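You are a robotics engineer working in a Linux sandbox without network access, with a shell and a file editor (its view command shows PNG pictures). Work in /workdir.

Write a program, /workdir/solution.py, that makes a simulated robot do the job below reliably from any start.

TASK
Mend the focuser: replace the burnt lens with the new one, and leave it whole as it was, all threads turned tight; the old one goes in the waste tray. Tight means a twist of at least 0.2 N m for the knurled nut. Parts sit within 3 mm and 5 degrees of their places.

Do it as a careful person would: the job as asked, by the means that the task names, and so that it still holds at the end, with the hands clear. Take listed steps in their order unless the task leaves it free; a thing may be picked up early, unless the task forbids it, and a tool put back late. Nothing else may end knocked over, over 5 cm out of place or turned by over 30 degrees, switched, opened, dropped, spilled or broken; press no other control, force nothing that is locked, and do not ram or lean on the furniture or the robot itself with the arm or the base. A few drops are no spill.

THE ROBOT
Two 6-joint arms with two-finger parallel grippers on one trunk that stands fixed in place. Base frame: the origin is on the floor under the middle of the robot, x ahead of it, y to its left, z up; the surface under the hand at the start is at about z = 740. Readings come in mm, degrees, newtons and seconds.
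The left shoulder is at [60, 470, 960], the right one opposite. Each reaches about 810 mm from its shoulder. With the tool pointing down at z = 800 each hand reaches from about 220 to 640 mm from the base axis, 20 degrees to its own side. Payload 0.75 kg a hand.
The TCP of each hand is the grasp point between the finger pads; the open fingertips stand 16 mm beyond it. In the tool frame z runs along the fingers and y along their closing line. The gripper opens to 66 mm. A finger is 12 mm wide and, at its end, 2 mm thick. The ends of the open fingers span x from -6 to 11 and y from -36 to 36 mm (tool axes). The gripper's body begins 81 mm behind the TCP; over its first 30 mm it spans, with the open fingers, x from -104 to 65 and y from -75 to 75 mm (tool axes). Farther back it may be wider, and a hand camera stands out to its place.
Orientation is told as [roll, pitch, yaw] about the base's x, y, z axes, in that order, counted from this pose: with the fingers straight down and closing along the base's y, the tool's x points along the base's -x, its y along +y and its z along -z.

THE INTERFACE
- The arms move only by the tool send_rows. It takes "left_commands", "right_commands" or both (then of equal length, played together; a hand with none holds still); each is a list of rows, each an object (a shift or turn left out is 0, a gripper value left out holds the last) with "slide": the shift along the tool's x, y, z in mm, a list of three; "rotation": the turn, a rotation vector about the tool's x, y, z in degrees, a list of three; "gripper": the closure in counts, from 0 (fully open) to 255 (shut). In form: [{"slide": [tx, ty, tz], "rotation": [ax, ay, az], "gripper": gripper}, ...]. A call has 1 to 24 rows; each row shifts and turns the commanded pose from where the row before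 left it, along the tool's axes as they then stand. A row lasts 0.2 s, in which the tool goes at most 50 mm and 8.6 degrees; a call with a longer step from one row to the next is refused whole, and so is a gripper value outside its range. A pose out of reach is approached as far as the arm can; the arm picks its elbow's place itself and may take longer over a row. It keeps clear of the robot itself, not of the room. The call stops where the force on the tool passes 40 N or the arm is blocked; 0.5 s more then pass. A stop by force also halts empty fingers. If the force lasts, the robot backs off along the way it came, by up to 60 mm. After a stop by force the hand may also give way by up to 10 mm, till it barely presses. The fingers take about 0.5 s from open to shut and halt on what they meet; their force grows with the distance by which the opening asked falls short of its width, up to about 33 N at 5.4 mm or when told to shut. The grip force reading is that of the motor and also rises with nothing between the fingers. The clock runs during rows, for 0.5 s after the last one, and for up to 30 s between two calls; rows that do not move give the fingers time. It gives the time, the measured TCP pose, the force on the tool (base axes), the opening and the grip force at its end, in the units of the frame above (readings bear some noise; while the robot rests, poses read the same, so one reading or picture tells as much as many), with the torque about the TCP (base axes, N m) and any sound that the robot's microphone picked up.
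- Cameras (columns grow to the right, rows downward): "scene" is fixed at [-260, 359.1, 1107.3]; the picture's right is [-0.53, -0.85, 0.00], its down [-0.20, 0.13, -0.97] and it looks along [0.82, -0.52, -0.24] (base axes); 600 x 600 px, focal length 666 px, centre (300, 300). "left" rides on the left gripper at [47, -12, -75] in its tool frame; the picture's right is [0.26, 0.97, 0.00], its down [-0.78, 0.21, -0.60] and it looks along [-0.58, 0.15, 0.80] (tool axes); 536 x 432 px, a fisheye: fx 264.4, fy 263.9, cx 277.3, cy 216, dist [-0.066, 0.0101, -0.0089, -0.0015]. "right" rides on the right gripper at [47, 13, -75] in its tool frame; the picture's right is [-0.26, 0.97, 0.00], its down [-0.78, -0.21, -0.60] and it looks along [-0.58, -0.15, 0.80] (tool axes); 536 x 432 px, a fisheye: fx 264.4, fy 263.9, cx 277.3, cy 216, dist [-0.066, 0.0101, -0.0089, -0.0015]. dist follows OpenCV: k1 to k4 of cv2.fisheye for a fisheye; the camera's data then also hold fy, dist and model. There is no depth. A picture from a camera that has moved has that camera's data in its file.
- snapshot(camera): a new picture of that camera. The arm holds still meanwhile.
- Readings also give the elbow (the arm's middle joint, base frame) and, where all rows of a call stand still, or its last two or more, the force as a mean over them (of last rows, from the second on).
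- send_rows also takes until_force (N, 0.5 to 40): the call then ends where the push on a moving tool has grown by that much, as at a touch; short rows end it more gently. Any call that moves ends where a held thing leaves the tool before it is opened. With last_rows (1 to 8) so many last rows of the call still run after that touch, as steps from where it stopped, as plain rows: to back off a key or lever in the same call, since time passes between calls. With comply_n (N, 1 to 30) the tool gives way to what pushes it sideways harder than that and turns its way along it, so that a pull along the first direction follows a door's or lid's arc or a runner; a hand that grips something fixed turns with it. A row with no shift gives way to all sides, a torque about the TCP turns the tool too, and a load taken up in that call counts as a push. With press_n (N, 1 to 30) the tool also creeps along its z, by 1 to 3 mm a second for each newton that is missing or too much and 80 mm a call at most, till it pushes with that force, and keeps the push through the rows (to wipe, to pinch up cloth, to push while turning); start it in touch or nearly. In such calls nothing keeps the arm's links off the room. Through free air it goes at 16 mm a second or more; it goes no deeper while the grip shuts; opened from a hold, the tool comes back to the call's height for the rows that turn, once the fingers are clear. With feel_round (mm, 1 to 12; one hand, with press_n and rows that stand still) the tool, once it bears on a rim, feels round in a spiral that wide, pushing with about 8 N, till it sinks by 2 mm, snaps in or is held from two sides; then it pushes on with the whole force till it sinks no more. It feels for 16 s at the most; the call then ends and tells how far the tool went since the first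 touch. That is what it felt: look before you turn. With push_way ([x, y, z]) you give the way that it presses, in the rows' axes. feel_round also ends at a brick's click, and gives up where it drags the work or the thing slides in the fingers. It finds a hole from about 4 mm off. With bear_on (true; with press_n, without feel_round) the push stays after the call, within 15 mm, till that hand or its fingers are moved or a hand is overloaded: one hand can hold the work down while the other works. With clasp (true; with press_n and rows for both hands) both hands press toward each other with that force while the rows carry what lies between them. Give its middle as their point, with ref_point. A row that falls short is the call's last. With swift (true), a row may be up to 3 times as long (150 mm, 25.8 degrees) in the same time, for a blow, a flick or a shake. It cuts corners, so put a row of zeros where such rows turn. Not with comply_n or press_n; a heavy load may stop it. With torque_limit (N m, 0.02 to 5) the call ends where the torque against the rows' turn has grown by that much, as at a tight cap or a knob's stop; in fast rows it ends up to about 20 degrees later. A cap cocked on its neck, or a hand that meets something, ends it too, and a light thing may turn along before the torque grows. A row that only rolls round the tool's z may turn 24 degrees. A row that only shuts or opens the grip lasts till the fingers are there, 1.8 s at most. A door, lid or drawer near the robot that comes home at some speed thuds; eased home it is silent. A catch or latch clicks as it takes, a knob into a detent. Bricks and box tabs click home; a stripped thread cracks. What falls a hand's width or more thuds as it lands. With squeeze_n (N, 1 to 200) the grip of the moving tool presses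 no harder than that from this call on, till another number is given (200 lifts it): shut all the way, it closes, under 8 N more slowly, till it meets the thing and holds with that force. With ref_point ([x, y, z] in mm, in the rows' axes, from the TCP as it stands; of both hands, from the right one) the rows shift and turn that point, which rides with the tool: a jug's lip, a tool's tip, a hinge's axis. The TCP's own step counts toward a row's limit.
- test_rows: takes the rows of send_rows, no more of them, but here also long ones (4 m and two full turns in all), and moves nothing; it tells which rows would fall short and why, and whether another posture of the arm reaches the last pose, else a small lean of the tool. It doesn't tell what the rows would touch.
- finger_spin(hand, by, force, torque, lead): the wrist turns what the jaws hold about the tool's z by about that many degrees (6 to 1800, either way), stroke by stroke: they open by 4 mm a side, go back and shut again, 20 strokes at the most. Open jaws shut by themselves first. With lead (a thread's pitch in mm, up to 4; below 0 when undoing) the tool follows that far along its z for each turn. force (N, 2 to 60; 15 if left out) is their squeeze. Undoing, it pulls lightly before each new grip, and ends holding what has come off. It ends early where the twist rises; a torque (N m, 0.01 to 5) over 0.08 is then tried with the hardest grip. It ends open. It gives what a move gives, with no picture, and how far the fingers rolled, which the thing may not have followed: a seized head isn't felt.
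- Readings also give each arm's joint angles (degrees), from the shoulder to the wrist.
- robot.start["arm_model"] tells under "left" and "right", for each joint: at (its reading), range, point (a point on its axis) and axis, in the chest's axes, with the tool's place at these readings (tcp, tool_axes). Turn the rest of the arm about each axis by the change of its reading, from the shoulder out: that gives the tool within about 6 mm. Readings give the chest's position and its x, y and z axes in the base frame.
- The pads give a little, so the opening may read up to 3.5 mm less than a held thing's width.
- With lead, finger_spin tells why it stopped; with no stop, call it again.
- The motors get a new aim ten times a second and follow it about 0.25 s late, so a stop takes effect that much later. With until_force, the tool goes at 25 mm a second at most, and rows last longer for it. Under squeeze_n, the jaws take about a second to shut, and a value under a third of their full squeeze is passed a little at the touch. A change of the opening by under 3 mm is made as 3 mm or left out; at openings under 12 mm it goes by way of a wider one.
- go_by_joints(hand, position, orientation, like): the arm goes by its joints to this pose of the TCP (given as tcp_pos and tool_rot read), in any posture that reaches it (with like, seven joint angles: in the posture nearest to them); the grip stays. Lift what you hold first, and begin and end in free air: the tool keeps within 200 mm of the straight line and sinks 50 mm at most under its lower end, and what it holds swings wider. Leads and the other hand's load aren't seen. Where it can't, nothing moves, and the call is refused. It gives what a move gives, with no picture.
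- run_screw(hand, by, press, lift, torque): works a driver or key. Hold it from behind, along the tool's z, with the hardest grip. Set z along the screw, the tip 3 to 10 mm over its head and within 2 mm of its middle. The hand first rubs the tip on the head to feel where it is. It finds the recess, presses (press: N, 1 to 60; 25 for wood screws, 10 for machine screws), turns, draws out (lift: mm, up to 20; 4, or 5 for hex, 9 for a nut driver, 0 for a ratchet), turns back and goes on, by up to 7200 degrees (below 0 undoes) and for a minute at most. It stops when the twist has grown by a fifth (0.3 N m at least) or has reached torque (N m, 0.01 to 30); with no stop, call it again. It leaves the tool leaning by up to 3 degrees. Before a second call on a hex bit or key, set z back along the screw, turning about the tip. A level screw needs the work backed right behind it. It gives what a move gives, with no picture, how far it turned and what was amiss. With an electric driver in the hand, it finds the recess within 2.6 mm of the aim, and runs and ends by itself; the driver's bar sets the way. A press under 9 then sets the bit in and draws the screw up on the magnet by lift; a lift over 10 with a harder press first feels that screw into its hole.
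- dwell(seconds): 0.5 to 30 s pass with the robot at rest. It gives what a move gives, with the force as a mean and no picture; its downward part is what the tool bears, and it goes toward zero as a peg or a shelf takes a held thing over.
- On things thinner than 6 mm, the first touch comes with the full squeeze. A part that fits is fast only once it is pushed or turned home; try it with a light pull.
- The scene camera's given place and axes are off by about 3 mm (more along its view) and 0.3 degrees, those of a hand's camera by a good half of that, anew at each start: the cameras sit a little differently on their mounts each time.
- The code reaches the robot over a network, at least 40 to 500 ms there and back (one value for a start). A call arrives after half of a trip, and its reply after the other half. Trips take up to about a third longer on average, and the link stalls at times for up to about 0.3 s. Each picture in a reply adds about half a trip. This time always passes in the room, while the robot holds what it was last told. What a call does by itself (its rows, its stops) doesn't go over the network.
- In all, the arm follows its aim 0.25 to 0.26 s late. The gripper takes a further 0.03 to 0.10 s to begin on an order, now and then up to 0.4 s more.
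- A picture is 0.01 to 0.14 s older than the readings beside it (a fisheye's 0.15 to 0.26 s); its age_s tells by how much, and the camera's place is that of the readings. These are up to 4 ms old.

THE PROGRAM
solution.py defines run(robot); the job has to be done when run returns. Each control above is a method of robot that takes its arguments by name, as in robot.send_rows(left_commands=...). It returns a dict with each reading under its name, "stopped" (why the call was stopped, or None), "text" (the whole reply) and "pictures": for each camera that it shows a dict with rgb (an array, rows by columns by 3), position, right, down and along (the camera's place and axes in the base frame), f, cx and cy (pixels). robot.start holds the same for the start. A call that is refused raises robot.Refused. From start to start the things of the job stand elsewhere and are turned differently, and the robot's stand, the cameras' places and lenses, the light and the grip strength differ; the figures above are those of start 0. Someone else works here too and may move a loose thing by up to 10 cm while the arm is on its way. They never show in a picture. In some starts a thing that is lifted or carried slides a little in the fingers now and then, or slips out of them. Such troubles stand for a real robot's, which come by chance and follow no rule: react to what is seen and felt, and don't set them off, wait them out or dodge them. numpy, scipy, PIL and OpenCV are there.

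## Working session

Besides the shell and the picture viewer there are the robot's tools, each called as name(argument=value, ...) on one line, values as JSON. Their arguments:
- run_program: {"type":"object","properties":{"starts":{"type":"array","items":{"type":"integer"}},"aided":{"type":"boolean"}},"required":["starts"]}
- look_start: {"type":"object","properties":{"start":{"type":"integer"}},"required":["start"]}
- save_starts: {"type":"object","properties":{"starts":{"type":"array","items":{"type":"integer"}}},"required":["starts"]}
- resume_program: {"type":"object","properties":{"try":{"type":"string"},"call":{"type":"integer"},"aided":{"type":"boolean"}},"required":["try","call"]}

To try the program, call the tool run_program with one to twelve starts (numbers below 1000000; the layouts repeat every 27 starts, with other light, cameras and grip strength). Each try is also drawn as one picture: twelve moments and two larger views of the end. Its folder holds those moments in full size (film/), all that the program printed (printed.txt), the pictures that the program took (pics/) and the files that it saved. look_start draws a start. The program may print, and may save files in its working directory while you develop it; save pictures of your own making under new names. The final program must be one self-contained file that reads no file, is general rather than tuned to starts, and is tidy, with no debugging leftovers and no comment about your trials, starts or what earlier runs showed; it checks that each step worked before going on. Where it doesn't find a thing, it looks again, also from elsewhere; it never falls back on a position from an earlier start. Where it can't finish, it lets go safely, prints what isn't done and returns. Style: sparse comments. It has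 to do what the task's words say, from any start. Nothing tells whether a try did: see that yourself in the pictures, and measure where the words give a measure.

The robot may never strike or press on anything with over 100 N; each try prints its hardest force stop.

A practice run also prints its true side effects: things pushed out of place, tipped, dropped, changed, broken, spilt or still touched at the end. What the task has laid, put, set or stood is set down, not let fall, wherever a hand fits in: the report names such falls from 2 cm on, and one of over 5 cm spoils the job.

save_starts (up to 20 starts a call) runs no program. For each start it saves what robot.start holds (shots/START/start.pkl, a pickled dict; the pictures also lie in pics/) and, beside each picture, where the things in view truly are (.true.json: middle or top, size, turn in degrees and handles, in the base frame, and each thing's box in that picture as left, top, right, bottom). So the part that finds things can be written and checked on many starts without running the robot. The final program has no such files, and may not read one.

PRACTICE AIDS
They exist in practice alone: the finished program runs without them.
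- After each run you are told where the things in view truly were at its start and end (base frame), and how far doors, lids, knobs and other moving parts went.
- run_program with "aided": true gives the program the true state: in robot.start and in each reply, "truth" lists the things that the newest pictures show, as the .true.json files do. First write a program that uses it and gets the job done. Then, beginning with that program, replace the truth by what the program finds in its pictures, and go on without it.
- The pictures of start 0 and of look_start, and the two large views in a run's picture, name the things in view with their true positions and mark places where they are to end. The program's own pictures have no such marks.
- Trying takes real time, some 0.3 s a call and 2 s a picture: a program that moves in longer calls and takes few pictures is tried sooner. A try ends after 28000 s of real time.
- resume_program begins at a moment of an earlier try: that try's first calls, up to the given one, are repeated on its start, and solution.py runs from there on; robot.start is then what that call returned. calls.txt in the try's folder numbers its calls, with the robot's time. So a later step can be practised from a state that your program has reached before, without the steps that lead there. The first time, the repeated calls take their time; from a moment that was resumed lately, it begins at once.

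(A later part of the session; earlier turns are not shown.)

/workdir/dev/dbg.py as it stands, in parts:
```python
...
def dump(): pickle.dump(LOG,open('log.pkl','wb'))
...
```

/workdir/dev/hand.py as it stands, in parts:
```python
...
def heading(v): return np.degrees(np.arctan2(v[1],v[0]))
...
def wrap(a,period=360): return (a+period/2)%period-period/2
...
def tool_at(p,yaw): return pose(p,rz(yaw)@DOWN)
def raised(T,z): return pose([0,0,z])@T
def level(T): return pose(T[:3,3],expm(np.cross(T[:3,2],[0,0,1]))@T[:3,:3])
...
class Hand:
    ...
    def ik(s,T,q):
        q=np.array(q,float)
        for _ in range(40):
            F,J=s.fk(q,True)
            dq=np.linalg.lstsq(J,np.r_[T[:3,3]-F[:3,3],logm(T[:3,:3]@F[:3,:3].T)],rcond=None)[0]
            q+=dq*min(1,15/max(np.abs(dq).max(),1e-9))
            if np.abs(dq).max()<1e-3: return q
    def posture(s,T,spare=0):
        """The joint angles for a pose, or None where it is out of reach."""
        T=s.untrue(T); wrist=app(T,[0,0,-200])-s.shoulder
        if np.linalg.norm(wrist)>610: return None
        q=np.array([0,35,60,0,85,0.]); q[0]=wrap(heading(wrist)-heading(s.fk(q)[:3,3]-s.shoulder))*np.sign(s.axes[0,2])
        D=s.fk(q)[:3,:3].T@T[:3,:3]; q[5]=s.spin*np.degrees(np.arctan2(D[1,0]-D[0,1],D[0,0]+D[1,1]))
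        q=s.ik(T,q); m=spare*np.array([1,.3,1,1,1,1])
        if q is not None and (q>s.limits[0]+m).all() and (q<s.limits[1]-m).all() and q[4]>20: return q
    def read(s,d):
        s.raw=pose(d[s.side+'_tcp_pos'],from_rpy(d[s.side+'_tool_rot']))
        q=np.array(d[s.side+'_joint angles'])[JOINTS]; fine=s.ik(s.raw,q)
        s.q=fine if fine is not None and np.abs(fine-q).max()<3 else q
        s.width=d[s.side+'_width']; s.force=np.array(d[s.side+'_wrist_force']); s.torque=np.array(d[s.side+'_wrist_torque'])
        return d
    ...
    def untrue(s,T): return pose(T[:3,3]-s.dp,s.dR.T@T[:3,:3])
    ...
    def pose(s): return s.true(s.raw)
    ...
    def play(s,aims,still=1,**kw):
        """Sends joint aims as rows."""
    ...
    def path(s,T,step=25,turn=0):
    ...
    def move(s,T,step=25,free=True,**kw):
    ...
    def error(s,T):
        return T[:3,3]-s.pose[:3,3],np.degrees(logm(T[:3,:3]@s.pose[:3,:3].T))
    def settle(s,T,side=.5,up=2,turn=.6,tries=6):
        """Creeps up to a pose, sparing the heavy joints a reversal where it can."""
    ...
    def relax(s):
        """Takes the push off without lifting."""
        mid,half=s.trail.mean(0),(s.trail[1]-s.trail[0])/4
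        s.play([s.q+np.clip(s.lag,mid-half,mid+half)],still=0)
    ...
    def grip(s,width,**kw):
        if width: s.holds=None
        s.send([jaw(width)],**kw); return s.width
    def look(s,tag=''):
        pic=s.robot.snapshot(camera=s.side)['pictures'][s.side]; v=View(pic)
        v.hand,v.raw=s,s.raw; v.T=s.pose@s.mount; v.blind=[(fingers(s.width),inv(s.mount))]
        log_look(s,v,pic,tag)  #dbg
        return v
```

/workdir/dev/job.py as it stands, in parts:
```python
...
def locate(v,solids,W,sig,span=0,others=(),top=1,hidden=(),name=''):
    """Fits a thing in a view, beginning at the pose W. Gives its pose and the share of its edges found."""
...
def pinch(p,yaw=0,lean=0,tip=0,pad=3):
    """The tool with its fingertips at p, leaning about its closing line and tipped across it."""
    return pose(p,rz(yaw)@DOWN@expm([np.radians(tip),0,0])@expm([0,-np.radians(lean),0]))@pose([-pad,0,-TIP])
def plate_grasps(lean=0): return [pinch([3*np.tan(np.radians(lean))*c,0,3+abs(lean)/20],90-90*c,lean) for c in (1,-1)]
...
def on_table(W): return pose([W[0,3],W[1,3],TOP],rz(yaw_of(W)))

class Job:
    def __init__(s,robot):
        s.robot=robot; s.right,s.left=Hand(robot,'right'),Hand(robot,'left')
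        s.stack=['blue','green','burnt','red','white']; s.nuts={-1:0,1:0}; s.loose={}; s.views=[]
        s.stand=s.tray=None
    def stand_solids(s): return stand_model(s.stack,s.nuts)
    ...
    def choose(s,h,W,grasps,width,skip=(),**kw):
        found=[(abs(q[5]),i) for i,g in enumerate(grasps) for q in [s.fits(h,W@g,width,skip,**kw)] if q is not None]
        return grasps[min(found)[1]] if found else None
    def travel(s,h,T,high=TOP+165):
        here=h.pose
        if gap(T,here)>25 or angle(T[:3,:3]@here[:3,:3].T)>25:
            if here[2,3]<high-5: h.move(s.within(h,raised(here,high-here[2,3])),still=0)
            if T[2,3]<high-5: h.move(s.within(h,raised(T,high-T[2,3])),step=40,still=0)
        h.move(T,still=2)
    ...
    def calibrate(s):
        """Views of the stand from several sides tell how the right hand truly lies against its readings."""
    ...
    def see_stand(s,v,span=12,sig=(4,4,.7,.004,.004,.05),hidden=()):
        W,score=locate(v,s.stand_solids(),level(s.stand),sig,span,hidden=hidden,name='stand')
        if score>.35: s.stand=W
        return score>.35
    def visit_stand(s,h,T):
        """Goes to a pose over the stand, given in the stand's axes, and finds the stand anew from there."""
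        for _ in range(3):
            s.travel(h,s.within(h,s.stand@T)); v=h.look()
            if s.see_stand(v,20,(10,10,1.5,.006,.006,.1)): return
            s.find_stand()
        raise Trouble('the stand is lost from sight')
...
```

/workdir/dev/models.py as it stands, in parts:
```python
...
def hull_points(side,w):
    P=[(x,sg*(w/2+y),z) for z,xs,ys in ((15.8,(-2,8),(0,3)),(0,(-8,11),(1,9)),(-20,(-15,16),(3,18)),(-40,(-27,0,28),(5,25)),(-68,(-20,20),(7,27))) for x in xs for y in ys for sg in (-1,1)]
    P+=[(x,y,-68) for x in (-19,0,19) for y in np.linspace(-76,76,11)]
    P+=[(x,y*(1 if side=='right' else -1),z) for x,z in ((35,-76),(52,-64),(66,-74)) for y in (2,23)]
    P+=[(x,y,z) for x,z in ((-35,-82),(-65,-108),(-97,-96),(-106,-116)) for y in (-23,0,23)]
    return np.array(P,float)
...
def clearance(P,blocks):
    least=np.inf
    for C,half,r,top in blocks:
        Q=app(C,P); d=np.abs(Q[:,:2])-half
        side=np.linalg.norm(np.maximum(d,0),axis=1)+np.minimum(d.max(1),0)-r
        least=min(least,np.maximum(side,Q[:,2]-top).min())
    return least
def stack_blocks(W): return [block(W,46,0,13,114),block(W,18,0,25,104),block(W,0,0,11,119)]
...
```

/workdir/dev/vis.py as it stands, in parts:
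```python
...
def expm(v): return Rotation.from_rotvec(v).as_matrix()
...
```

View /workdir/tmp/a.png

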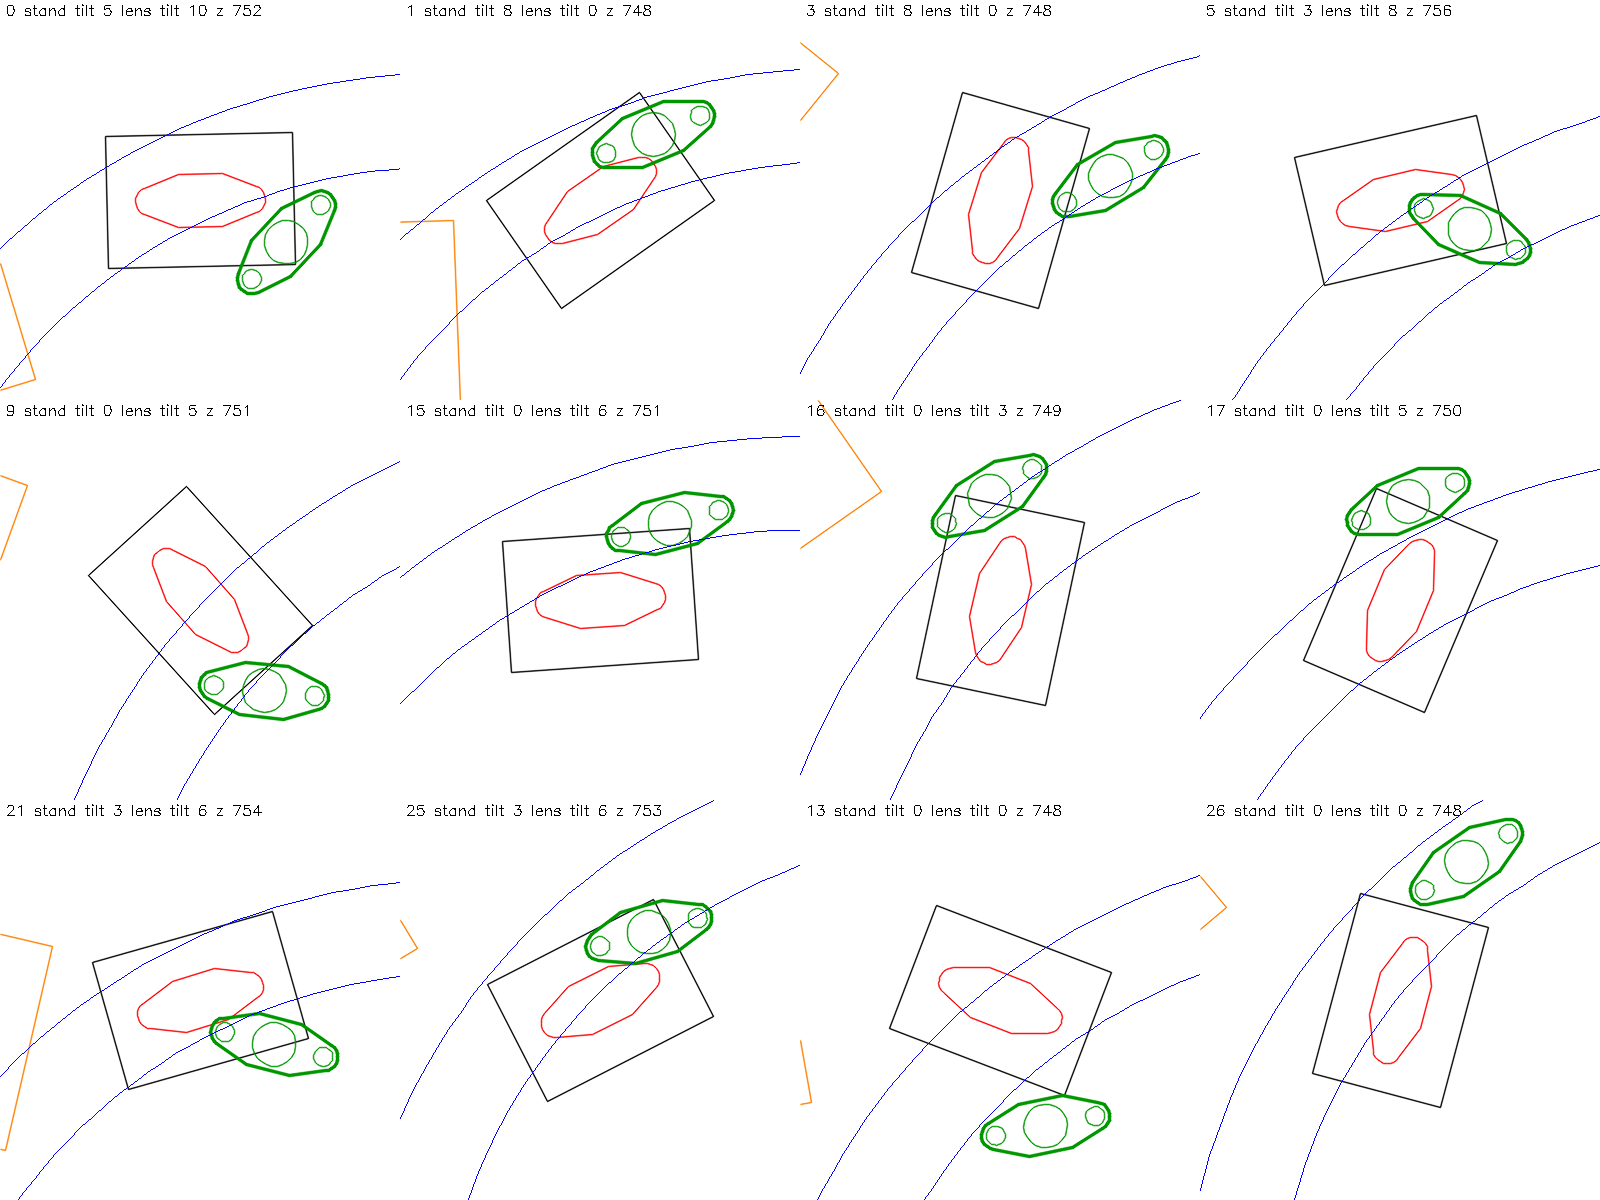

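```bash
cd /workdir; for r in 018_start0 018_start15 018_start17 018_start21 019_start16 019_start25 020_start16 020_start25; do echo == $r; cut -c1-220 runs/$r/printed.txt | tail -22; done
```

```text
== 018_start0
calibrated [-1.81 -0.22  5.16  0.11  0.13] [   0.    527.13 -256.24  748.99] [-4.73  2.5 ] -90.36102223005906 11.5
grasp (0, 0, -10) (np.float64(7.149531778953762), np.float64(11.283489407015413))
met True [-1.38 -1.38 -1.49] grip 17.2 S [532.0, -250.0, 805.0] -88.0 5 L [ 77. -40.] 751.0 46.0 8
[ 0.72 -0.7  -0.  ] [ 0.01 -1.    0.06]
   ! 23 ['stopped in row 4 (right hand): the held thing left the tool; the commanded pose is now the measured one']
0 12 -26 [ 1.   0.2 -0.4] 0.0 S [532.0, -249.0, 805.0] -88.0 5 L [ 78. -39.] 752.0 47.0 10
== 018_start15
calibrated [-2.63  0.5  -0.31 -0.1   0.12] [   0.    494.05 -286.78  740.49] [-0.1   0.02] -85.65402319552139 11.0
calibrated [-2.53  0.48 -0.25 -0.1   0.12] [  -0.5   494.12 -286.4   740.  ] [-0.  0.] -85.59205548871762 11.0
grasp (0, 0, 0) (np.float64(0.0), np.float64(24.6952052313366))
   ! 21 ['stopped in row 1 (right hand): the force on the tool passed its limit at 47 N (the readings are from after the stop); the commanded pose is now the measured one']
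met True [ 1.02 -2.02 -6.18] grip 0.0 S [480.0, -291.0, 799.0] -71.0 2 L [71. 69.] 752.0 3.0 7
[ 0.25 -0.97  0.  ] [ 0.53 -0.85  0.  ]
0 14 32 [-7.3 -0.2  1.7] 0.0 S [471.0, -291.0, 803.0] -67.0 6 L [72. 73.] 749.0 -1.0 2
== 018_start17
calibrated [-2.47  0.43  2.8   0.06  0.06] [  -0.    514.16 -180.4   741.38] [0.44 0.45] -23.624272971694296 22.2
calibrated [-2.91  0.02  2.38  0.05  0.06] [  -1.47  515.73 -182.06  740.  ] [0. 0.] -24.032286583446474 22.8
grasp (140, 16, 0) (np.float64(34.234339298003235), np.float64(8.85522023399892))
   ! 22 ['stopped in row 2 (right hand): the force on the tool passed its limit at 40 N (the readings are from after the stop); the commanded pose is now the measured one']
   ! 23 ['stopped in row 1 (right hand): the held thing left the tool; the commanded pose is now the measured one']
met True [-0.49 -2.85  3.74] grip 0.0 S [521.0, -183.0, 799.0] -17.0 2 L [89. 35.] 751.0 -48.0 6
[ 0.35 -0.94  0.  ] [ 0.91 -0.41 -0.  ]
Traceback (most recent call last):
  File "solution.py", line 12, in run
    r=h.play([h.ik(h.untrue(T),h.q)+trim],still=1,free=False)
              ~~~~~~~~~~~~~~~~~~~~~^~~~~
TypeError: unsupported operand type(s) for +: 'NoneType' and 'float'
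== 018_start21
calibrated [-1.24  0.38  0.7   0.02  0.04] [  -0.    531.51 -231.59  742.96] [-0.87  3.15] -74.19339051641532 3.8
grasp (0, 0, -10) (np.float64(5.0), np.float64(14.788684793078232))
met True [-2.51  0.09 -0.62] grip 21.3 S [537.0, -230.0, 801.0] -75.0 4 L [ 54. -57.] 753.0 -28.0 6
[-0.24 -0.97  0.  ] [-0.37 -0.93  0.02]
0 4 -31 [12.1  9.9 -0.1] 16.5 S [535.0, -242.0, 802.0] -91.0 4 L [ 52. -55.] 750.0 -28.0 3
1 17 33 [-10.3   0.6   7.4] 15.4 S [530.0, -236.0, 802.0] -65.0 3 L [ 53. -56.] 750.0 -29.0 3
   ! 26 ['stopped in row 8 (right hand): the held thing left the tool; the commanded pose is now the measured one']
2 25 -21 [-3.2 -0.9  1.8] 0.0 S [539.0, -245.0, 800.0] -92.0 4 L [ 55. -57.] 754.0 -28.0 7
== 019_start16
calibrated [-0.28  0.87 -2.41 -0.21  0.1 ] [  -0.    424.73 -104.76  739.93] [-0.03  0.42] -11.277658285573843 2.9
calibrated [-0.24  0.46 -2.58 -0.2   0.1 ] [  -0.08  426.22 -104.72  740.  ] [-0.  0.] -11.454027088265203 3.2
lean 60 [-0.85  0.17 -0.5 ] [ 0.49 -0.1  -0.87]
Traceback (most recent call last):
  File "solution.py", line 5, in run
    j,h,W=begin(robot); h.move(tool_at([420,-420,960],20)); left_hold(j); g=j.left
                                                            ~~~~~~~~~^^^
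  File "/workdir/tmp/common.py", line 44, in left_hold
    A=raised(G,45)@pose([0,0,-40]); h.move(raised(A,60)); h.move(A,still=2); align(j,h)
                                    ~~~~~~^^^^^^^^^^^^^^
  File "/workdir/dev/hand.py", line 86, in move
    if qs is None: raise Trouble('a place is out of reach')
                   ^^^^^^^^^^^^^^^^^^^^^^^^^^^^^^^^^^^^^^^^
hand.Trouble: a place is out of reach
== 019_start25
calibrated [ 2.58  0.82 -4.89  0.08 -0.  ] [  -0.    413.42 -123.51  740.94] [ 0.59 -2.27] -63.65189651236466 18.4
lean 60 [-0.36  0.78 -0.51] [ 0.26 -0.44 -0.86]
Traceback (most recent call last):
  File "solution.py", line 5, in run
    j,h,W=begin(robot); h.move(tool_at([420,-420,960],20)); left_hold(j); g=j.left
                                                            ~~~~~~~~~^^^
  File "/workdir/tmp/common.py", line 44, in left_hold
    A=raised(G,45)@pose([0,0,-40]); h.move(raised(A,60)); h.move(A,still=2); align(j,h)
                                    ~~~~~~^^^^^^^^^^^^^^
  File "/workdir/dev/hand.py", line 86, in move
    if qs is None: raise Trouble('a place is out of reach')
                   ^^^^^^^^^^^^^^^^^^^^^^^^^^^^^^^^^^^^^^^^
hand.Trouble: a place is out of reach
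== 020_start16
calibrated [-0.35  0.69 -2.54 -0.23  0.07] [  -0.    425.42 -104.95  739.88] [-0.07  0.23] -11.40424542382958 2.8
calibrated [-0.28  0.46 -2.61 -0.23  0.08] [   0.01  426.25 -104.73  740.  ] [-0.  0.] -11.47788633310061 2.9
lean 50 [ 0.75 -0.15 -0.64] [-0.63  0.13 -0.77]
align 0.8 [ 0.01 -1.04  4.49] [-0.03 -0.91  0.46]
align 0.73 [ 0.02 -1.26  3.93] [ 0.15 -1.01  0.35]
left 47.4 S [427.0, -105.0, 797.0] -12.0 0 L [91. 30.] 749.0 -47.0 3
grasp (0, 0, -10) (np.float64(12.089165133119657), np.float64(9.636944955626781))
   ! 22 ['stopped in row 6 (right hand): the force on the tool passed its limit at 41 N (the readings are from after the stop); the commanded pose is now the measured one']
met True [ -2.43   0.24 -12.9 ] grip 0.0 S [426.0, -105.0, 797.0] -11.0 0 L [91. 29.] 749.0 -49.0 3
10 0 [ 4.8 -7.5 -0.1] [ 2.7  2.5 -0.2] [  9.9 -19.3  -5.8] 0.0 S [426.0, -105.0, 797.0] -12.0 0 L [91. 31.] 750.0 -48.0 3
== 020_start25
calibrated [ 2.6   0.92 -4.78  0.08  0.01] [   0.    412.95 -123.35  740.93] [ 0.65 -2.16] -63.49302255691323 19.5
lean 35 [ 0.29 -0.5  -0.81] [-0.34  0.74 -0.58]
align 0.79 [ 2.82 -4.96 -1.27] [ 0.66 -1.93 -2.49]
align 0.79 [ 2.35 -5.86 -1.25] [ 0.6  -1.8  -2.62]
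left 47.6 S [408.0, -119.0, 799.0] -63.0 3 L [67. 35.] 753.0 -10.0 6
grasp (0, 0, 10) (np.float64(5.0), np.float64(18.380840305535784))
met True [-0.52 -0.61 -0.83] grip 17.7 S [396.0, -123.0, 800.0] -62.0 4 L [75. 46.] 752.0 -6.0 8
   ! 41 ['stopped in row 2 (right hand): the held thing left the tool; the commanded pose is now the measured one']
10 0 [ 1.2 -2.5  4.6] [-5.8 -4.6  0.2] [-4.7  5.4 -1.6] 0.0 S [394.0, -123.0, 800.0] -61.0 3 L [76. 47.] 753.0 -7.0 7
   ! 44 ['stopped in row 1 (right hand): the force on the tool passed its limit at 82 N (the readings are from after the stop); the commanded pose is now the measured one']
```

```bash
cd /workdir; cat > tmp/common.py <<'E'
from job import *
def tr(name): return [t for t in LAST['d']['truth'] if t['name']==name and 'centre' in t]
def rel():
    S,L=tr('service stand'),tr('lens')
    if not S or not L: return 'S',S and S[0]['centre'],'L',L and L[0]['centre']
    S,L=S[0],L[0]; W=pose(S['centre'],rz(S['yaw']))
    return 'S',[int(c) for c in S['centre']],int(S['yaw']),S['tilt'],'L',app(inv(W),L['centre'])[:2].round(),[int(c) for c in L['foot_top_z']],int(wrap(L['yaw']-S['yaw'],180)),L['tilt']
def begin(robot):
    j=Job(robot); h=j.right
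    T={t['name']:t for t in robot.start['truth'] if 'centre' in t}
    P=lambda n:pose(T[n]['centre'][:2]+[740],rz(T[n]['yaw']))
    j.stand=P('service stand'); j.tray=P('waste tray'); c=np.array(T['service stand']['centre'])
    j.left.move(tool_at([300,350,1030],0))
    j.calibrate()
    off=(app(j.stand,[0,0,57])-c)*[1,1,0]
    L=(tr('lens') or [T['lens']])[0]; u=rz(L['yaw'])[:,0]; u=u*np.sign(u@(np.array(L['centre'])-c))
    W=pose(np.array(L['centre'])+off-[0,0,8],rz(heading(u))@expm([0,np.radians(L['tilt']),0]))
    print('begin',*rel())
    return j,h,W
def poke(j,h,p,width=0,room=6):
    best=None
    for yaw,lean,tip in product(range(0,360,15),(0,-10,10,-20,20,-30,30),(0,-10,10,-20,20)):
        G=pinch(p,yaw,lean,tip); cost=abs(lean)+abs(tip)*1.2
        if best and cost>=best[0]: continue
        if clearance(app(G,hull_points(h.side,width)),stack_blocks(j.stand))<room: continue
        q=h.posture(G); 
        if q is None or h.posture(raised(G,40)) is None: continue
        cost+=abs(q[5])*.05
        if not best or cost<best[0]: best=cost,G,(yaw,lean,tip)
    return best
E
cat > solution.py <<'E'
import sys;sys.path[:0]=['/workdir/dev','/workdir/tmp']
from common import *
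def run(robot):
  try:
    j,h,W=begin(robot)
    for x in (-46,-30,-15,0,15):
        b=poke(j,h,app(W,[x,0,12 if x==-30 else 16]))
        if b: break
    print('press at',x,b[2]); G=b[1]; h.grip(0); j.travel(h,raised(G,30)); h.look(); h.move(raised(G,10),step=6); h.settle(raised(G,8),1,3,1)
    lag=h.lag.copy(); lag[1]=h.trail[1,1]
    for z in np.arange(4,-30,-3.):
        d=h.play([h.ik(h.untrue(raised(G,z)),h.q)+lag],still=1)
        print(z,h.error(G)[0],h.force,*rel())
        if d['stopped'] or h.force[2]>33: break
    h.look(); h.move(raised(G,40),step=10,still=3); print('after',*rel()); h.look()
  finally: dump()
E
```

```text
(no output)
```

run_program(starts=[0,5,9,21,25,17], aided=true)

```text
start 0: the program ran to its end; ended at 58 s after 33 calls; force stops 0; side effects: none; picture: runs/022_start0/film.png
truly, at the start (base frame, mm): service stand middle [530.0, -252.0, 805.0], turned -89.0 degrees; collimator middle [528.0, -254.0, 774.0], turned -89.0 degrees; spacer block middle [529.0, -253.0, 793.0], turned -89.0 degrees; lens middle [492.0, -330.0, 752.0], turned -43.0 degrees; cover glass middle [531.0, -250.0, 828.0], turned -89.0 degrees; nozzle plate middle [532.0, -248.0, 852.0], turned -89.0 degrees; knurled nut middle [531.0, -202.0, 851.0], turned -89.0 degrees; knurled nut middle [533.0, -293.0, 859.0], turned -89.0 degrees; burnt lens middle [530.0, -251.0, 812.0], turned -89.0 degrees; waste tray top [397.0, 6.0, 744.0], turned 107.0 degrees; waste tray middle [397.0, 6.0, 755.0], turned 107.0 degrees; cylinder barrel middle [245.0, 290.0, 765.0], turned -81.0 degrees
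truly, at the end (base frame, mm): service stand middle [537.0, -245.0, 805.0], turned -88.0 degrees; collimator middle [535.0, -247.0, 774.0], turned -88.0 degrees; spacer block middle [536.0, -245.0, 793.0], turned -88.0 degrees; lens middle [500.0, -324.0, 752.0], turned -41.0 degrees; cover glass middle [538.0, -242.0, 828.0], turned -88.0 degrees; nozzle plate middle [539.0, -241.0, 852.0], turned -88.0 degrees; knurled nut middle [537.0, -195.0, 851.0], turned -88.0 degrees; knurled nut middle [540.0, -286.0, 859.0], turned -88.0 degrees; burnt lens middle [537.0, -244.0, 812.0], turned -88.0 degrees; waste tray top [397.0, 6.0, 744.0], turned 107.0 degrees; cylinder barrel middle [245.0, 290.0, 765.0], turned -81.0 degrees; waste tray middle [397.0, 6.0, 755.0], turned 107.0 degrees; leaflet middle [776.0, 34.0, 873.0], turned -81.0 degrees
begin S [530, -252, 805] -89 5 L [ 77. -39.] [740, 764] 46 10
press at -46 (30, 0, 0)
4.0 [ 0.85 -0.49 -2.41] [-1.  -0.1  1.6] S [530, -252, 805] -89 5 L [ 77. -39.] [740, 764] 46 10
1.0 [ 0.95 -0.69  0.89] [-0.8 -0.6  2.4] S [530, -252, 805] -89 5 L [ 77. -39.] [740, 764] 46 10
-2.0 [ 1.35 -0.49  4.19] [-1.6 -0.7  1.9] S [530, -252, 805] -89 5 L [ 77. -39.] [740, 764] 46 10
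-5.0 [ 0.85 -0.59  7.09] [-2.1 -1.3  3.4] S [530, -252, 805] -89 5 L [ 77. -39.] [740, 763] 47 8
-8.0 [ 0.25 -0.89  7.99] [-1.  -0.7  3.7] S [529, -251, 805] -89 5 L [ 78. -37.] [739, 765] 47 8
-11.0 [-0.55 -1.29  8.59] [-1.3 -0.6  9.8] S [528, -250, 805] -89 6 L [ 78. -36.] [738, 766] 47 8
-14.0 [-1.45 -1.99  8.59] [-2.  -1.4 13.1] S [529, -249, 805] -89 6 L [ 78. -37.] [738, 766] 47 8
-17.0 [-2.25 -2.89  9.09] [-4.5 -2.  17.8] S [530, -248, 805] -89 6 L [ 79. -37.] [738, 766] 47 8
-20.0 [-3.15 -3.59  9.09] [-4.8 -1.  23.6] S [530, -247, 805] -89 6 L [ 79. -36.] [738, 766] 47 9
-23.0 [-4.05 -4.49  9.09] [-6.  -1.5 28.1] S [531, -246, 805] -89 6 L [ 79. -36.] [738, 766] 47 8
-26.0 [-5.35 -5.19  9.09] [-7.2 -0.9 26.7] S [532, -245, 805] -89 6 L [ 79. -35.] [738, 766] 47 8
-29.0 [-6.15 -5.89  9.29] [-7.7 -3.1 31.6] S [533, -244, 805] -88 6 L [ 79. -37.] [738, 766] 47 8
after S [537, -245, 805] -88 5 L [ 78. -40.] [740, 764] 47 10

start 5: the program ran to its end; ended at 49 s after 31 calls; force stops 0; side effects: none; picture: runs/022_start5/film.png
truly, at the start (base frame, mm): service stand middle [545.0, -122.0, 801.0], turned -77.0 degrees; collimator middle [544.0, -123.0, 770.0], turned -77.0 degrees; spacer block middle [545.0, -123.0, 789.0], turned -77.0 degrees; lens middle [519.0, -185.0, 756.0], turned -114.0 degrees; cover glass middle [546.0, -121.0, 824.0], turned -77.0 degrees; nozzle plate middle [547.0, -120.0, 848.0], turned -77.0 degrees; knurled nut middle [536.0, -76.0, 850.0], turned -77.0 degrees; knurled nut middle [558.0, -165.0, 852.0], turned -77.0 degrees; burnt lens middle [545.0, -122.0, 808.0], turned -77.0 degrees; waste tray top [560.0, 330.0, 744.0], turned -90.0 degrees; cylinder barrel middle [295.0, 390.0, 765.0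], turned -81.0 degrees; waste tray middle [560.0, 330.0, 755.0], turned -90.0 degrees
truly, at the end (base frame, mm): service stand middle [545.0, -119.0, 802.0], turned -72.0 degrees; collimator middle [544.0, -120.0, 771.0], turned -72.0 degrees; spacer block middle [544.0, -119.0, 790.0], turned -72.0 degrees; lens middle [524.0, -185.0, 756.0], turned -110.0 degrees; cover glass middle [545.0, -118.0, 825.0], turned -72.0 degrees; nozzle plate middle [546.0, -116.0, 848.0], turned -72.0 degrees; knurled nut middle [532.0, -72.0, 850.0], turned -72.0 degrees; burnt lens middle [545.0, -118.0, 809.0], turned -72.0 degrees; waste tray top [560.0, 330.0, 744.0], turned -90.0 degrees; cylinder barrel middle [295.0, 390.0, 765.0], turned -81.0 degrees; leaflet middle [811.0, 2.0, 873.0], turned -72.0 degrees; waste tray middle [560.0, 330.0, 755.0], turned -90.0 degrees
begin S [545, -122, 801] -77 3 L [ 56. -40.] [739, 772] -37 8
press at -15 (30, 20, 0)
4.0 [-2.1  -0.93 -5.05] [1.1 1.6 2.3] S [545, -122, 801] -77 3 L [ 56. -40.] [739, 772] -37 8
1.0 [-2.1  -0.13 -2.25] [1.2 1.4 3.7] S [545, -122, 801] -77 3 L [ 56. -40.] [739, 772] -37 8
-2.0 [-1.7  -0.03  0.65] [0.7 0.8 1.9] S [546, -122, 802] -77 4 L [ 55. -40.] [740, 770] -37 7
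-5.0 [-2.1  -0.13  1.15] [-1.7 -1.5  5.2] S [546, -121, 802] -77 4 L [ 57. -40.] [740, 769] -37 6
-8.0 [-2.6   0.57  4.45] [-1.2 -1.1  5.3] S [545, -125, 802] -76 2 L [ 52. -39.] [740, 762] -37 3
-11.0 [-2.5   0.77  6.85] [-2.3 -1.9  7.3] S [544, -127, 803] -76 4 L [ 51. -38.] [740, 756] -37 0
-14.0 [-3.2   0.47  6.95] [-4.  -3.8 10.6] S [544, -127, 803] -76 4 L [ 51. -38.] [740, 756] -37 0
-17.0 [-3.5   0.37  7.05] [-7.8 -5.1 14.2] S [544, -127, 803] -76 4 L [ 51. -38.] [740, 756] -37 0
-20.0 [-4.8  -0.13  7.05] [-7.2 -5.8 16.2] S [544, -127, 803] -76 4 L [ 51. -38.] [740, 756] -37 0
-23.0 [-5.3  -0.33  7.05] [-10.7  -7.8  19.7] S [544, -127, 803] -75 4 L [ 51. -38.] [740, 756] -38 0
-26.0 [-8.1   0.67  7.25] [-9.4 -7.9 21.1] S [544, -127, 803] -74 4 L [ 51. -37.] [740, 756] -37 0
-29.0 [-9.2   0.97  7.25] [-13.4  -9.6  23. ] S [544, -127, 803] -73 4 L [ 50. -37.] [740, 756] -37 0
after S [545, -119, 802] -72 3 L [ 56. -40.] [739, 773] -38 8

start 9: the program ran to its end; ended at 46 s after 30 calls; force stops 0; side effects: none; picture: runs/022_start9/film.png
truly, at the start (base frame, mm): service stand middle [465.0, -44.0, 797.0], turned -138.0 degrees; collimator middle [465.0, -44.0, 766.0], turned -138.0 degrees; spacer block middle [465.0, -44.0, 785.0], turned -138.0 degrees; lens middle [383.0, -102.0, 751.0], turned -96.0 degrees; cover glass middle [466.0, -44.0, 820.0], turned -138.0 degrees; nozzle plate middle [466.0, -44.0, 844.0], turned -138.0 degrees; knurled nut middle [500.0, -13.0, 847.0], turned -138.0 degrees; knurled nut middle [432.0, -75.0, 848.0], turned -138.0 degrees; burnt lens middle [466.0, -44.0, 804.0], turned -138.0 degrees; waste tray top [501.0, 202.0, 744.0], turned -20.0 degrees; waste tray middle [501.0, 202.0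, 755.0], turned -20.0 degrees
truly, at the end (base frame, mm): service stand middle [488.0, -40.0, 805.0], turned -132.0 degrees; collimator middle [486.0, -39.0, 774.0], turned -132.0 degrees; spacer block middle [487.0, -39.0, 793.0], turned -132.0 degrees; lens middle [397.0, -105.0, 748.0], turned -93.0 degrees; cover glass middle [491.0, -40.0, 828.0], turned -132.0 degrees; nozzle plate middle [493.0, -40.0, 851.0], turned -132.0 degrees; knurled nut middle [524.0, -6.0, 852.0], turned -132.0 degrees; knurled nut middle [463.0, -74.0, 858.0], turned -132.0 degrees; burnt lens middle [489.0, -39.0, 812.0], turned -132.0 degrees; waste tray top [501.0, 202.0, 744.0], turned -20.0 degrees; waste tray middle [501.0, 202.0, 755.0], turned -20.0 degrees; cylinder barrel middle [245.0, 490.0, 765.0], turned -81.0 degrees; leaflet middle [816.0, 33.0, 873.0], turned -89.0 degrees
begin S [465, -44, 797] -138 0 L [100. -12.] [739, 763] 42 5
press at -46 (0, 10, 0)
4.0 [ 0.52 -0.67 -4.32] [1.6 2.  1.4] S [465, -44, 797] -138 0 L [100. -12.] [739, 763] 42 5
1.0 [ 0.92 -0.47 -0.92] [1.9 1.6 1.9] S [465, -44, 797] -138 0 L [100. -12.] [739, 763] 42 5
-2.0 [ 1.32 -0.07  1.68] [1.2 1.3 2.2] S [465, -44, 797] -138 0 L [100. -12.] [739, 763] 42 5
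-5.0 [-0.08 -0.27  2.58] [ 2.8 -0.3 12.7] S [469, -44, 800] -138 2 L [101. -15.] [738, 765] 41 7
-8.0 [-1.98  0.23  1.58] [-1.2 -4.4 17.3] S [476, -41, 800] -135 2 L [105. -16.] [739, 763] 37 7
-11.0 [-3.98  0.43  1.08] [ 2.  -1.5 13.7] S [482, -38, 800] -132 3 L [107. -16.] [738, 764] 36 7
-14.0 [-4.68 -0.17  0.88] [-0.4 -5.3 14.5] S [483, -38, 800] -132 3 L [108. -17.] [738, 764] 36 7
-17.0 [-4.78 -0.37  1.38] [-3.2 -9.3 17.4] S [483, -38, 801] -132 3 L [109. -18.] [738, 763] 36 6
-20.0 [-4.88 -0.27  1.88] [ -5.7 -10.5  21.3] S [483, -37, 801] -132 3 L [110. -17.] [739, 763] 36 6
-23.0 [-4.98 -0.57  1.88] [ -6.8 -13.4  23.9] S [483, -37, 801] -132 3 L [110. -17.] [739, 763] 36 6
-26.0 [-5.48 -1.37  1.88] [ -7.4 -12.   26. ] S [483, -37, 801] -132 3 L [110. -17.] [739, 763] 35 6
-29.0 [-6.08 -2.67  1.78] [ -8.1 -12.6  27.2] S [483, -37, 801] -132 3 L [109. -18.] [739, 763] 35 6
after S [488, -40, 805] -132 6 L [109. -24.] [740, 756] 39 0

start 21: the program ran to its end; ended at 35 s after 20 calls; force stops 1, the hardest at 40 N; side effects: none; picture: runs/022_start21/film.png
truly, at the start (base frame, mm): service stand middle [535.0, -231.0, 800.0], turned -74.0 degrees; collimator middle [533.0, -231.0, 769.0], turned -74.0 degrees; spacer block middle [534.0, -231.0, 788.0], turned -74.0 degrees; lens middle [495.0, -298.0, 754.0], turned -104.0 degrees; cover glass middle [536.0, -230.0, 823.0], turned -74.0 degrees; nozzle plate middle [538.0, -230.0, 846.0], turned -74.0 degrees; knurled nut middle [525.0, -186.0, 850.0], turned -74.0 degrees; knurled nut middle [551.0, -274.0, 850.0], turned -74.0 degrees; burnt lens middle [535.0, -230.0, 807.0], turned -74.0 degrees; waste tray top [505.0, -17.0, 744.0], turned 167.0 degrees; waste tray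 middle [505.0, -17.0, 755.0], turned 167.0 degrees; cylinder barrel middle [295.0, 240.0, 765.0], turned -81.0 degrees; leaflet middle [770.0, -58.0, 873.0], turned -93.0 degrees
truly, at the end (base frame, mm): service stand middle [537.0, -229.0, 800.0], turned -75.0 degrees; collimator middle [535.0, -229.0, 770.0], turned -75.0 degrees; spacer block middle [536.0, -229.0, 789.0], turned -75.0 degrees; lens middle [495.0, -296.0, 755.0], turned -104.0 degrees; cover glass middle [539.0, -228.0, 824.0], turned -75.0 degrees; nozzle plate middle [540.0, -228.0, 847.0], turned -75.0 degrees; knurled nut middle [553.0, -272.0, 850.0], turned -75.0 degrees; burnt lens middle [538.0, -228.0, 808.0], turned -75.0 degrees; waste tray top [505.0, -17.0, 744.0], turned 167.0 degrees; waste tray middle [505.0, -17.0, 755.0], turned 167.0 degrees; cylinder barrel middle [295.0, 240.0, 765.0], turned -81.0 degrees; leaflet middle [770.0, -58.0, 873.0], turned -93.0 degrees
begin S [535, -231, 800] -74 3 L [ 53. -57.] [740, 769] -30 6
press at -30 (30, 20, 0)
4.0 [-0.46  0.52 -4.21] [1.2 0.  2.5] S [535, -231, 800] -74 3 L [ 53. -57.] [740, 769] -30 6
1.0 [-2.16  1.32 -3.51] [-0.5 -0.7  0.3] S [537, -230, 801] -74 4 L [ 53. -59.] [739, 771] -30 7
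after S [537, -229, 800] -75 4 L [ 54. -58.] [739, 770] -29 7

start 25: the program ran to its end; ended at 52 s after 34 calls; force stops 0; side effects: none; picture: runs/022_start25/film.png
truly, at the start (base frame, mm): service stand middle [408.0, -119.0, 799.0], turned -63.0 degrees; collimator middle [409.0, -118.0, 768.0], turned -63.0 degrees; spacer block middle [408.0, -119.0, 787.0], turned -63.0 degrees; lens middle [470.0, -163.0, 753.0], turned -74.0 degrees; cover glass middle [407.0, -119.0, 822.0], turned -63.0 degrees; nozzle plate middle [406.0, -120.0, 846.0], turned -63.0 degrees; knurled nut middle [385.0, -79.0, 849.0], turned -63.0 degrees; knurled nut middle [427.0, -161.0, 849.0], turned -63.0 degrees; burnt lens middle [407.0, -119.0, 806.0], turned -63.0 degrees; waste tray top [458.0, 160.0, 744.0], turned -59.0 degrees; waste tray middle [458.0, 160.0, 755.0], turned -59.0 degrees; cylinder barrel middle [245.0, 390.0, 765.0], turned -81.0 degrees
truly, at the end (base frame, mm): service stand middle [389.0, -111.0, 797.0], turned -55.0 degrees; collimator middle [389.0, -110.0, 766.0], turned -55.0 degrees; spacer block middle [389.0, -110.0, 785.0], turned -55.0 degrees; lens middle [469.0, -147.0, 751.0], turned -64.0 degrees; cover glass middle [389.0, -111.0, 820.0], turned -55.0 degrees; nozzle plate middle [389.0, -111.0, 844.0], turned -55.0 degrees; knurled nut middle [363.0, -73.0, 847.0], turned -55.0 degrees; knurled nut middle [415.0, -149.0, 847.0], turned -55.0 degrees; burnt lens middle [389.0, -110.0, 804.0], turned -55.0 degrees; waste tray top [458.0, 160.0, 744.0], turned -59.0 degrees; cylinder barrel middle [245.0, 390.0, 765.0], turned -81.0 degrees; waste tray middle [458.0, 160.0, 755.0], turned -59.0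 degrees; leaflet middle [795.0, -28.0, 873.0], turned -87.0 degrees
begin S [408, -119, 799] -63 3 L [67. 35.] [739, 767] -11 6
press at -46 (0, -20, 0)
4.0 [1.39 0.38 0.19] [ 0.5 -0.3  1.6] S [408, -119, 799] -63 3 L [67. 35.] [739, 767] -11 6
1.0 [1.39 0.48 3.49] [-1.   0.1  2.7] S [408, -119, 799] -63 3 L [67. 35.] [739, 767] -11 6
-2.0 [1.49 0.28 6.09] [-0.1 -0.3  1.5] S [408, -119, 799] -63 3 L [67. 35.] [739, 767] -11 6
-5.0 [ 3.19 -0.62  5.29] [-2.  -1.1 10.4] S [404, -119, 800] -63 4 L [69. 38.] [738, 766] -10 8
-8.0 [ 4.89 -2.12  5.29] [-9.4 -6.  20.5] S [400, -118, 800] -63 4 L [69. 39.] [738, 766] -9 8
-11.0 [ 5.89 -3.92  5.29] [-9.8 -5.5 22. ] S [397, -118, 800] -62 4 L [70. 40.] [738, 766] -9 8
-14.0 [ 6.09 -4.92  5.29] [-17.1  -9.8  19.4] S [396, -117, 800] -61 4 L [72. 40.] [738, 766] -9 8
-17.0 [ 5.59 -6.52  5.39] [-18.5 -11.5  22.6] S [396, -116, 800] -61 4 L [71. 42.] [738, 766] -9 8
-20.0 [ 6.69 -8.72  5.69] [-17.2 -10.4  26.9] S [394, -116, 800] -60 4 L [72. 44.] [738, 766] -8 8
-23.0 [  8.39 -11.12   5.69] [-10.6  -1.7  27.8] S [392, -114, 800] -58 4 L [73. 44.] [738, 766] -9 8
-26.0 [  9.49 -13.32   5.79] [-9.6 -1.1 31.9] S [390, -113, 800] -57 4 L [74. 46.] [738, 767] -8 8
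-29.0 [ 10.59 -15.92   5.69] [-8.9  0.4 34.4] S [388, -112, 800] -56 4 L [75. 46.] [738, 767] -8 8
after S [389, -111, 797] -55 0 L [75. 45.] [739, 763] -9 6

start 17: the program ran to its end; ended at 48 s after 29 calls; force stops 1, the hardest at 40 N; side effects: none; picture: runs/022_start17/film.png
truly, at the start (base frame, mm): service stand middle [517.0, -183.0, 797.0], turned -23.0 degrees; collimator middle [517.0, -183.0, 766.0], turned -23.0 degrees; spacer block middle [517.0, -183.0, 785.0], turned -23.0 degrees; lens middle [607.0, -190.0, 750.0], turned -68.0 degrees; cover glass middle [516.0, -183.0, 820.0], turned -23.0 degrees; nozzle plate middle [516.0, -183.0, 844.0], turned -23.0 degrees; knurled nut middle [474.0, -165.0, 847.0], turned -23.0 degrees; knurled nut middle [559.0, -201.0, 847.0], turned -23.0 degrees; burnt lens middle [516.0, -183.0, 804.0], turned -23.0 degrees; waste tray top [510.0, 180.0, 744.0], turned -90.0 degrees; cylinder barrel middle [245.0, 240.0, 765.0], turned -81.0 degrees; waste tray middle [510.0, 180.0, 755.0], turned -90.0 degrees
truly, at the end (base frame, mm): service stand middle [508.0, -188.0, 798.0], turned -19.0 degrees; collimator middle [508.0, -187.0, 767.0], turned -19.0 degrees; spacer block middle [508.0, -188.0, 786.0], turned -19.0 degrees; lens middle [603.0, -183.0, 751.0], turned -67.0 degrees; cover glass middle [508.0, -189.0, 821.0], turned -19.0 degrees; nozzle plate middle [507.0, -189.0, 845.0], turned -19.0 degrees; knurled nut middle [464.0, -175.0, 848.0], turned -19.0 degrees; knurled nut middle [551.0, -204.0, 848.0], turned -19.0 degrees; burnt lens middle [508.0, -188.0, 805.0], turned -19.0 degrees; waste tray top [510.0, 180.0, 744.0], turned -90.0 degrees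; leaflet middle [831.0, -129.0, 873.0], turned -84.0 degrees; cylinder barrel middle [245.0, 240.0, 765.0], turned -81.0 degrees; waste tray middle [510.0, 180.0, 755.0], turned -90.0 degrees
begin S [517, -183, 797] -23 0 L [86. 29.] [739, 761] -45 5
press at -46 (240, 0, -10)
4.0 [-0.84 -0.48 -2.74] [5.6 5.1 0.5] S [517, -183, 797] -23 0 L [86. 29.] [739, 761] -45 5
1.0 [-1.14 -0.68 -2.54] [-5.6 -3.   1.2] S [517, -183, 797] -23 0 L [86. 29.] [739, 761] -45 5
-2.0 [-1.64 -0.98 -2.44] [-6.  -3.1  1.7] S [517, -183, 797] -23 0 L [86. 29.] [739, 761] -45 5
-5.0 [-1.24 -0.68  1.66] [-9.  -4.9  2.5] S [517, -183, 797] -23 0 L [86. 29.] [739, 761] -45 5
-8.0 [-2.44 -1.38  3.66] [-4.2 -1.9  1.4] S [517, -183, 797] -23 0 L [86. 29.] [739, 761] -45 5
-11.0 [-4.54 -1.38  3.26] [-6.8 -6.   2.9] S [514, -183, 799] -24 2 L [89. 31.] [740, 761] -47 6
-14.0 [-2.64 -3.48  5.06] [-5.2 -3.8  1.8] S [514, -184, 799] -25 1 L [89. 33.] [739, 764] -48 6
-17.0 [-5.64 -3.88  4.66] [-0.2  2.4 16.8] S [510, -189, 800] -22 3 L [89. 35.] [739, 763] -49 6
-20.0 [-6.64 -4.48  3.96] [ 6.6  4.8 -0.2] S [508, -191, 799] -20 2 L [89. 36.] [739, 763] -48 6
after S [508, -188, 798] -19 2 L [89. 35.] [739, 764] -48 5
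```

```bash
cd /workdir; cat >> tmp/common.py <<'E'
def hold_stand(j,h,x=0):
    seat=pose([x,0,SEAT['white']]); gs=[g for lean in (0,15,-15,30,-30) for g in plate_grasps(lean)]
    for k in range(0,len(gs),2):
        g=j.choose(h,j.stand@seat,gs[k:k+2],66,('stand',),spare=0,rise=50)
        if g is not None: break
    h.grip(66); j.visit_stand(h,pose([0,0,135])@g)
    h.move(raised(j.stand@seat@g,8),step=12,still=2); j.see_stand(h.look())
    h.settle(j.stand@seat@g,.8,1.5,.8); print('held',k,h.grip(0),*rel())
E
python3 - <<'E'
import re
p='/workdir/dev/job.py'; t=open(p).read()
t=t.replace("W,score=locate(v,s.stand_solids(),level(s.stand),sig,span,hidden=hidden,name='stand')","W,score=locate(v,s.stand_solids(),s.stand if s.wedged else level(s.stand),sig,span,hidden=hidden,name='stand')")
t=t.replace("s.stand=s.tray=None","s.stand=s.tray=None; s.wedged=False")
open(p,'w').write(t)
E
cat > solution.py <<'E'
import sys;sys.path[:0]=['/workdir/dev','/workdir/tmp']
from common import *
def run(robot):
  try:
    j,h,W=begin(robot); j.wedged=True
    hold_stand(j,h,0); S=j.stand; P=h.pose; sg=np.sign(app(inv(S),W[:3,3])[0]); pivot=on_table(S)@pose([-85*sg,0,0])
    def at(a,d=0): return pose(-S[:3,0]*[1,1,0]*sg*d)@pivot@pose(R=expm([0,-sg*np.radians(a),0]))@inv(pivot)@P
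    def go(a,d,extra):
        q=h.ik(h.untrue(raised(at(a,d),extra)),h.q); r=h.play([q+h.trail[0]*[0,1,0,0,0,0]],still=2)
        print(a,d,extra,h.error(at(a,d))[0],h.force,h.width,*rel()); return r['stopped'] or h.width<40
    for a,d,e in [(0,0,3),(2,0,6),(4,0,8),(7,0,9),(10,0,9),(13,0,9),(16,0,9),(16,10,9),(16,20,9),(16,35,9),(16,50,9),(16,65,9),(12,65,8),(8,65,6),(4,65,3),(0,65,0),(-3,65,0)]:
        if go(a,d,e): break
        if a==16 and d in(0,65): robot.snapshot(camera='scene'); h.look()
    h.relax(); h.grip(66); h.move(raised(h.pose,50),step=10,still=3); h.look(); print('after',*rel())
  finally: dump()
E
```

```text
(no output)
```

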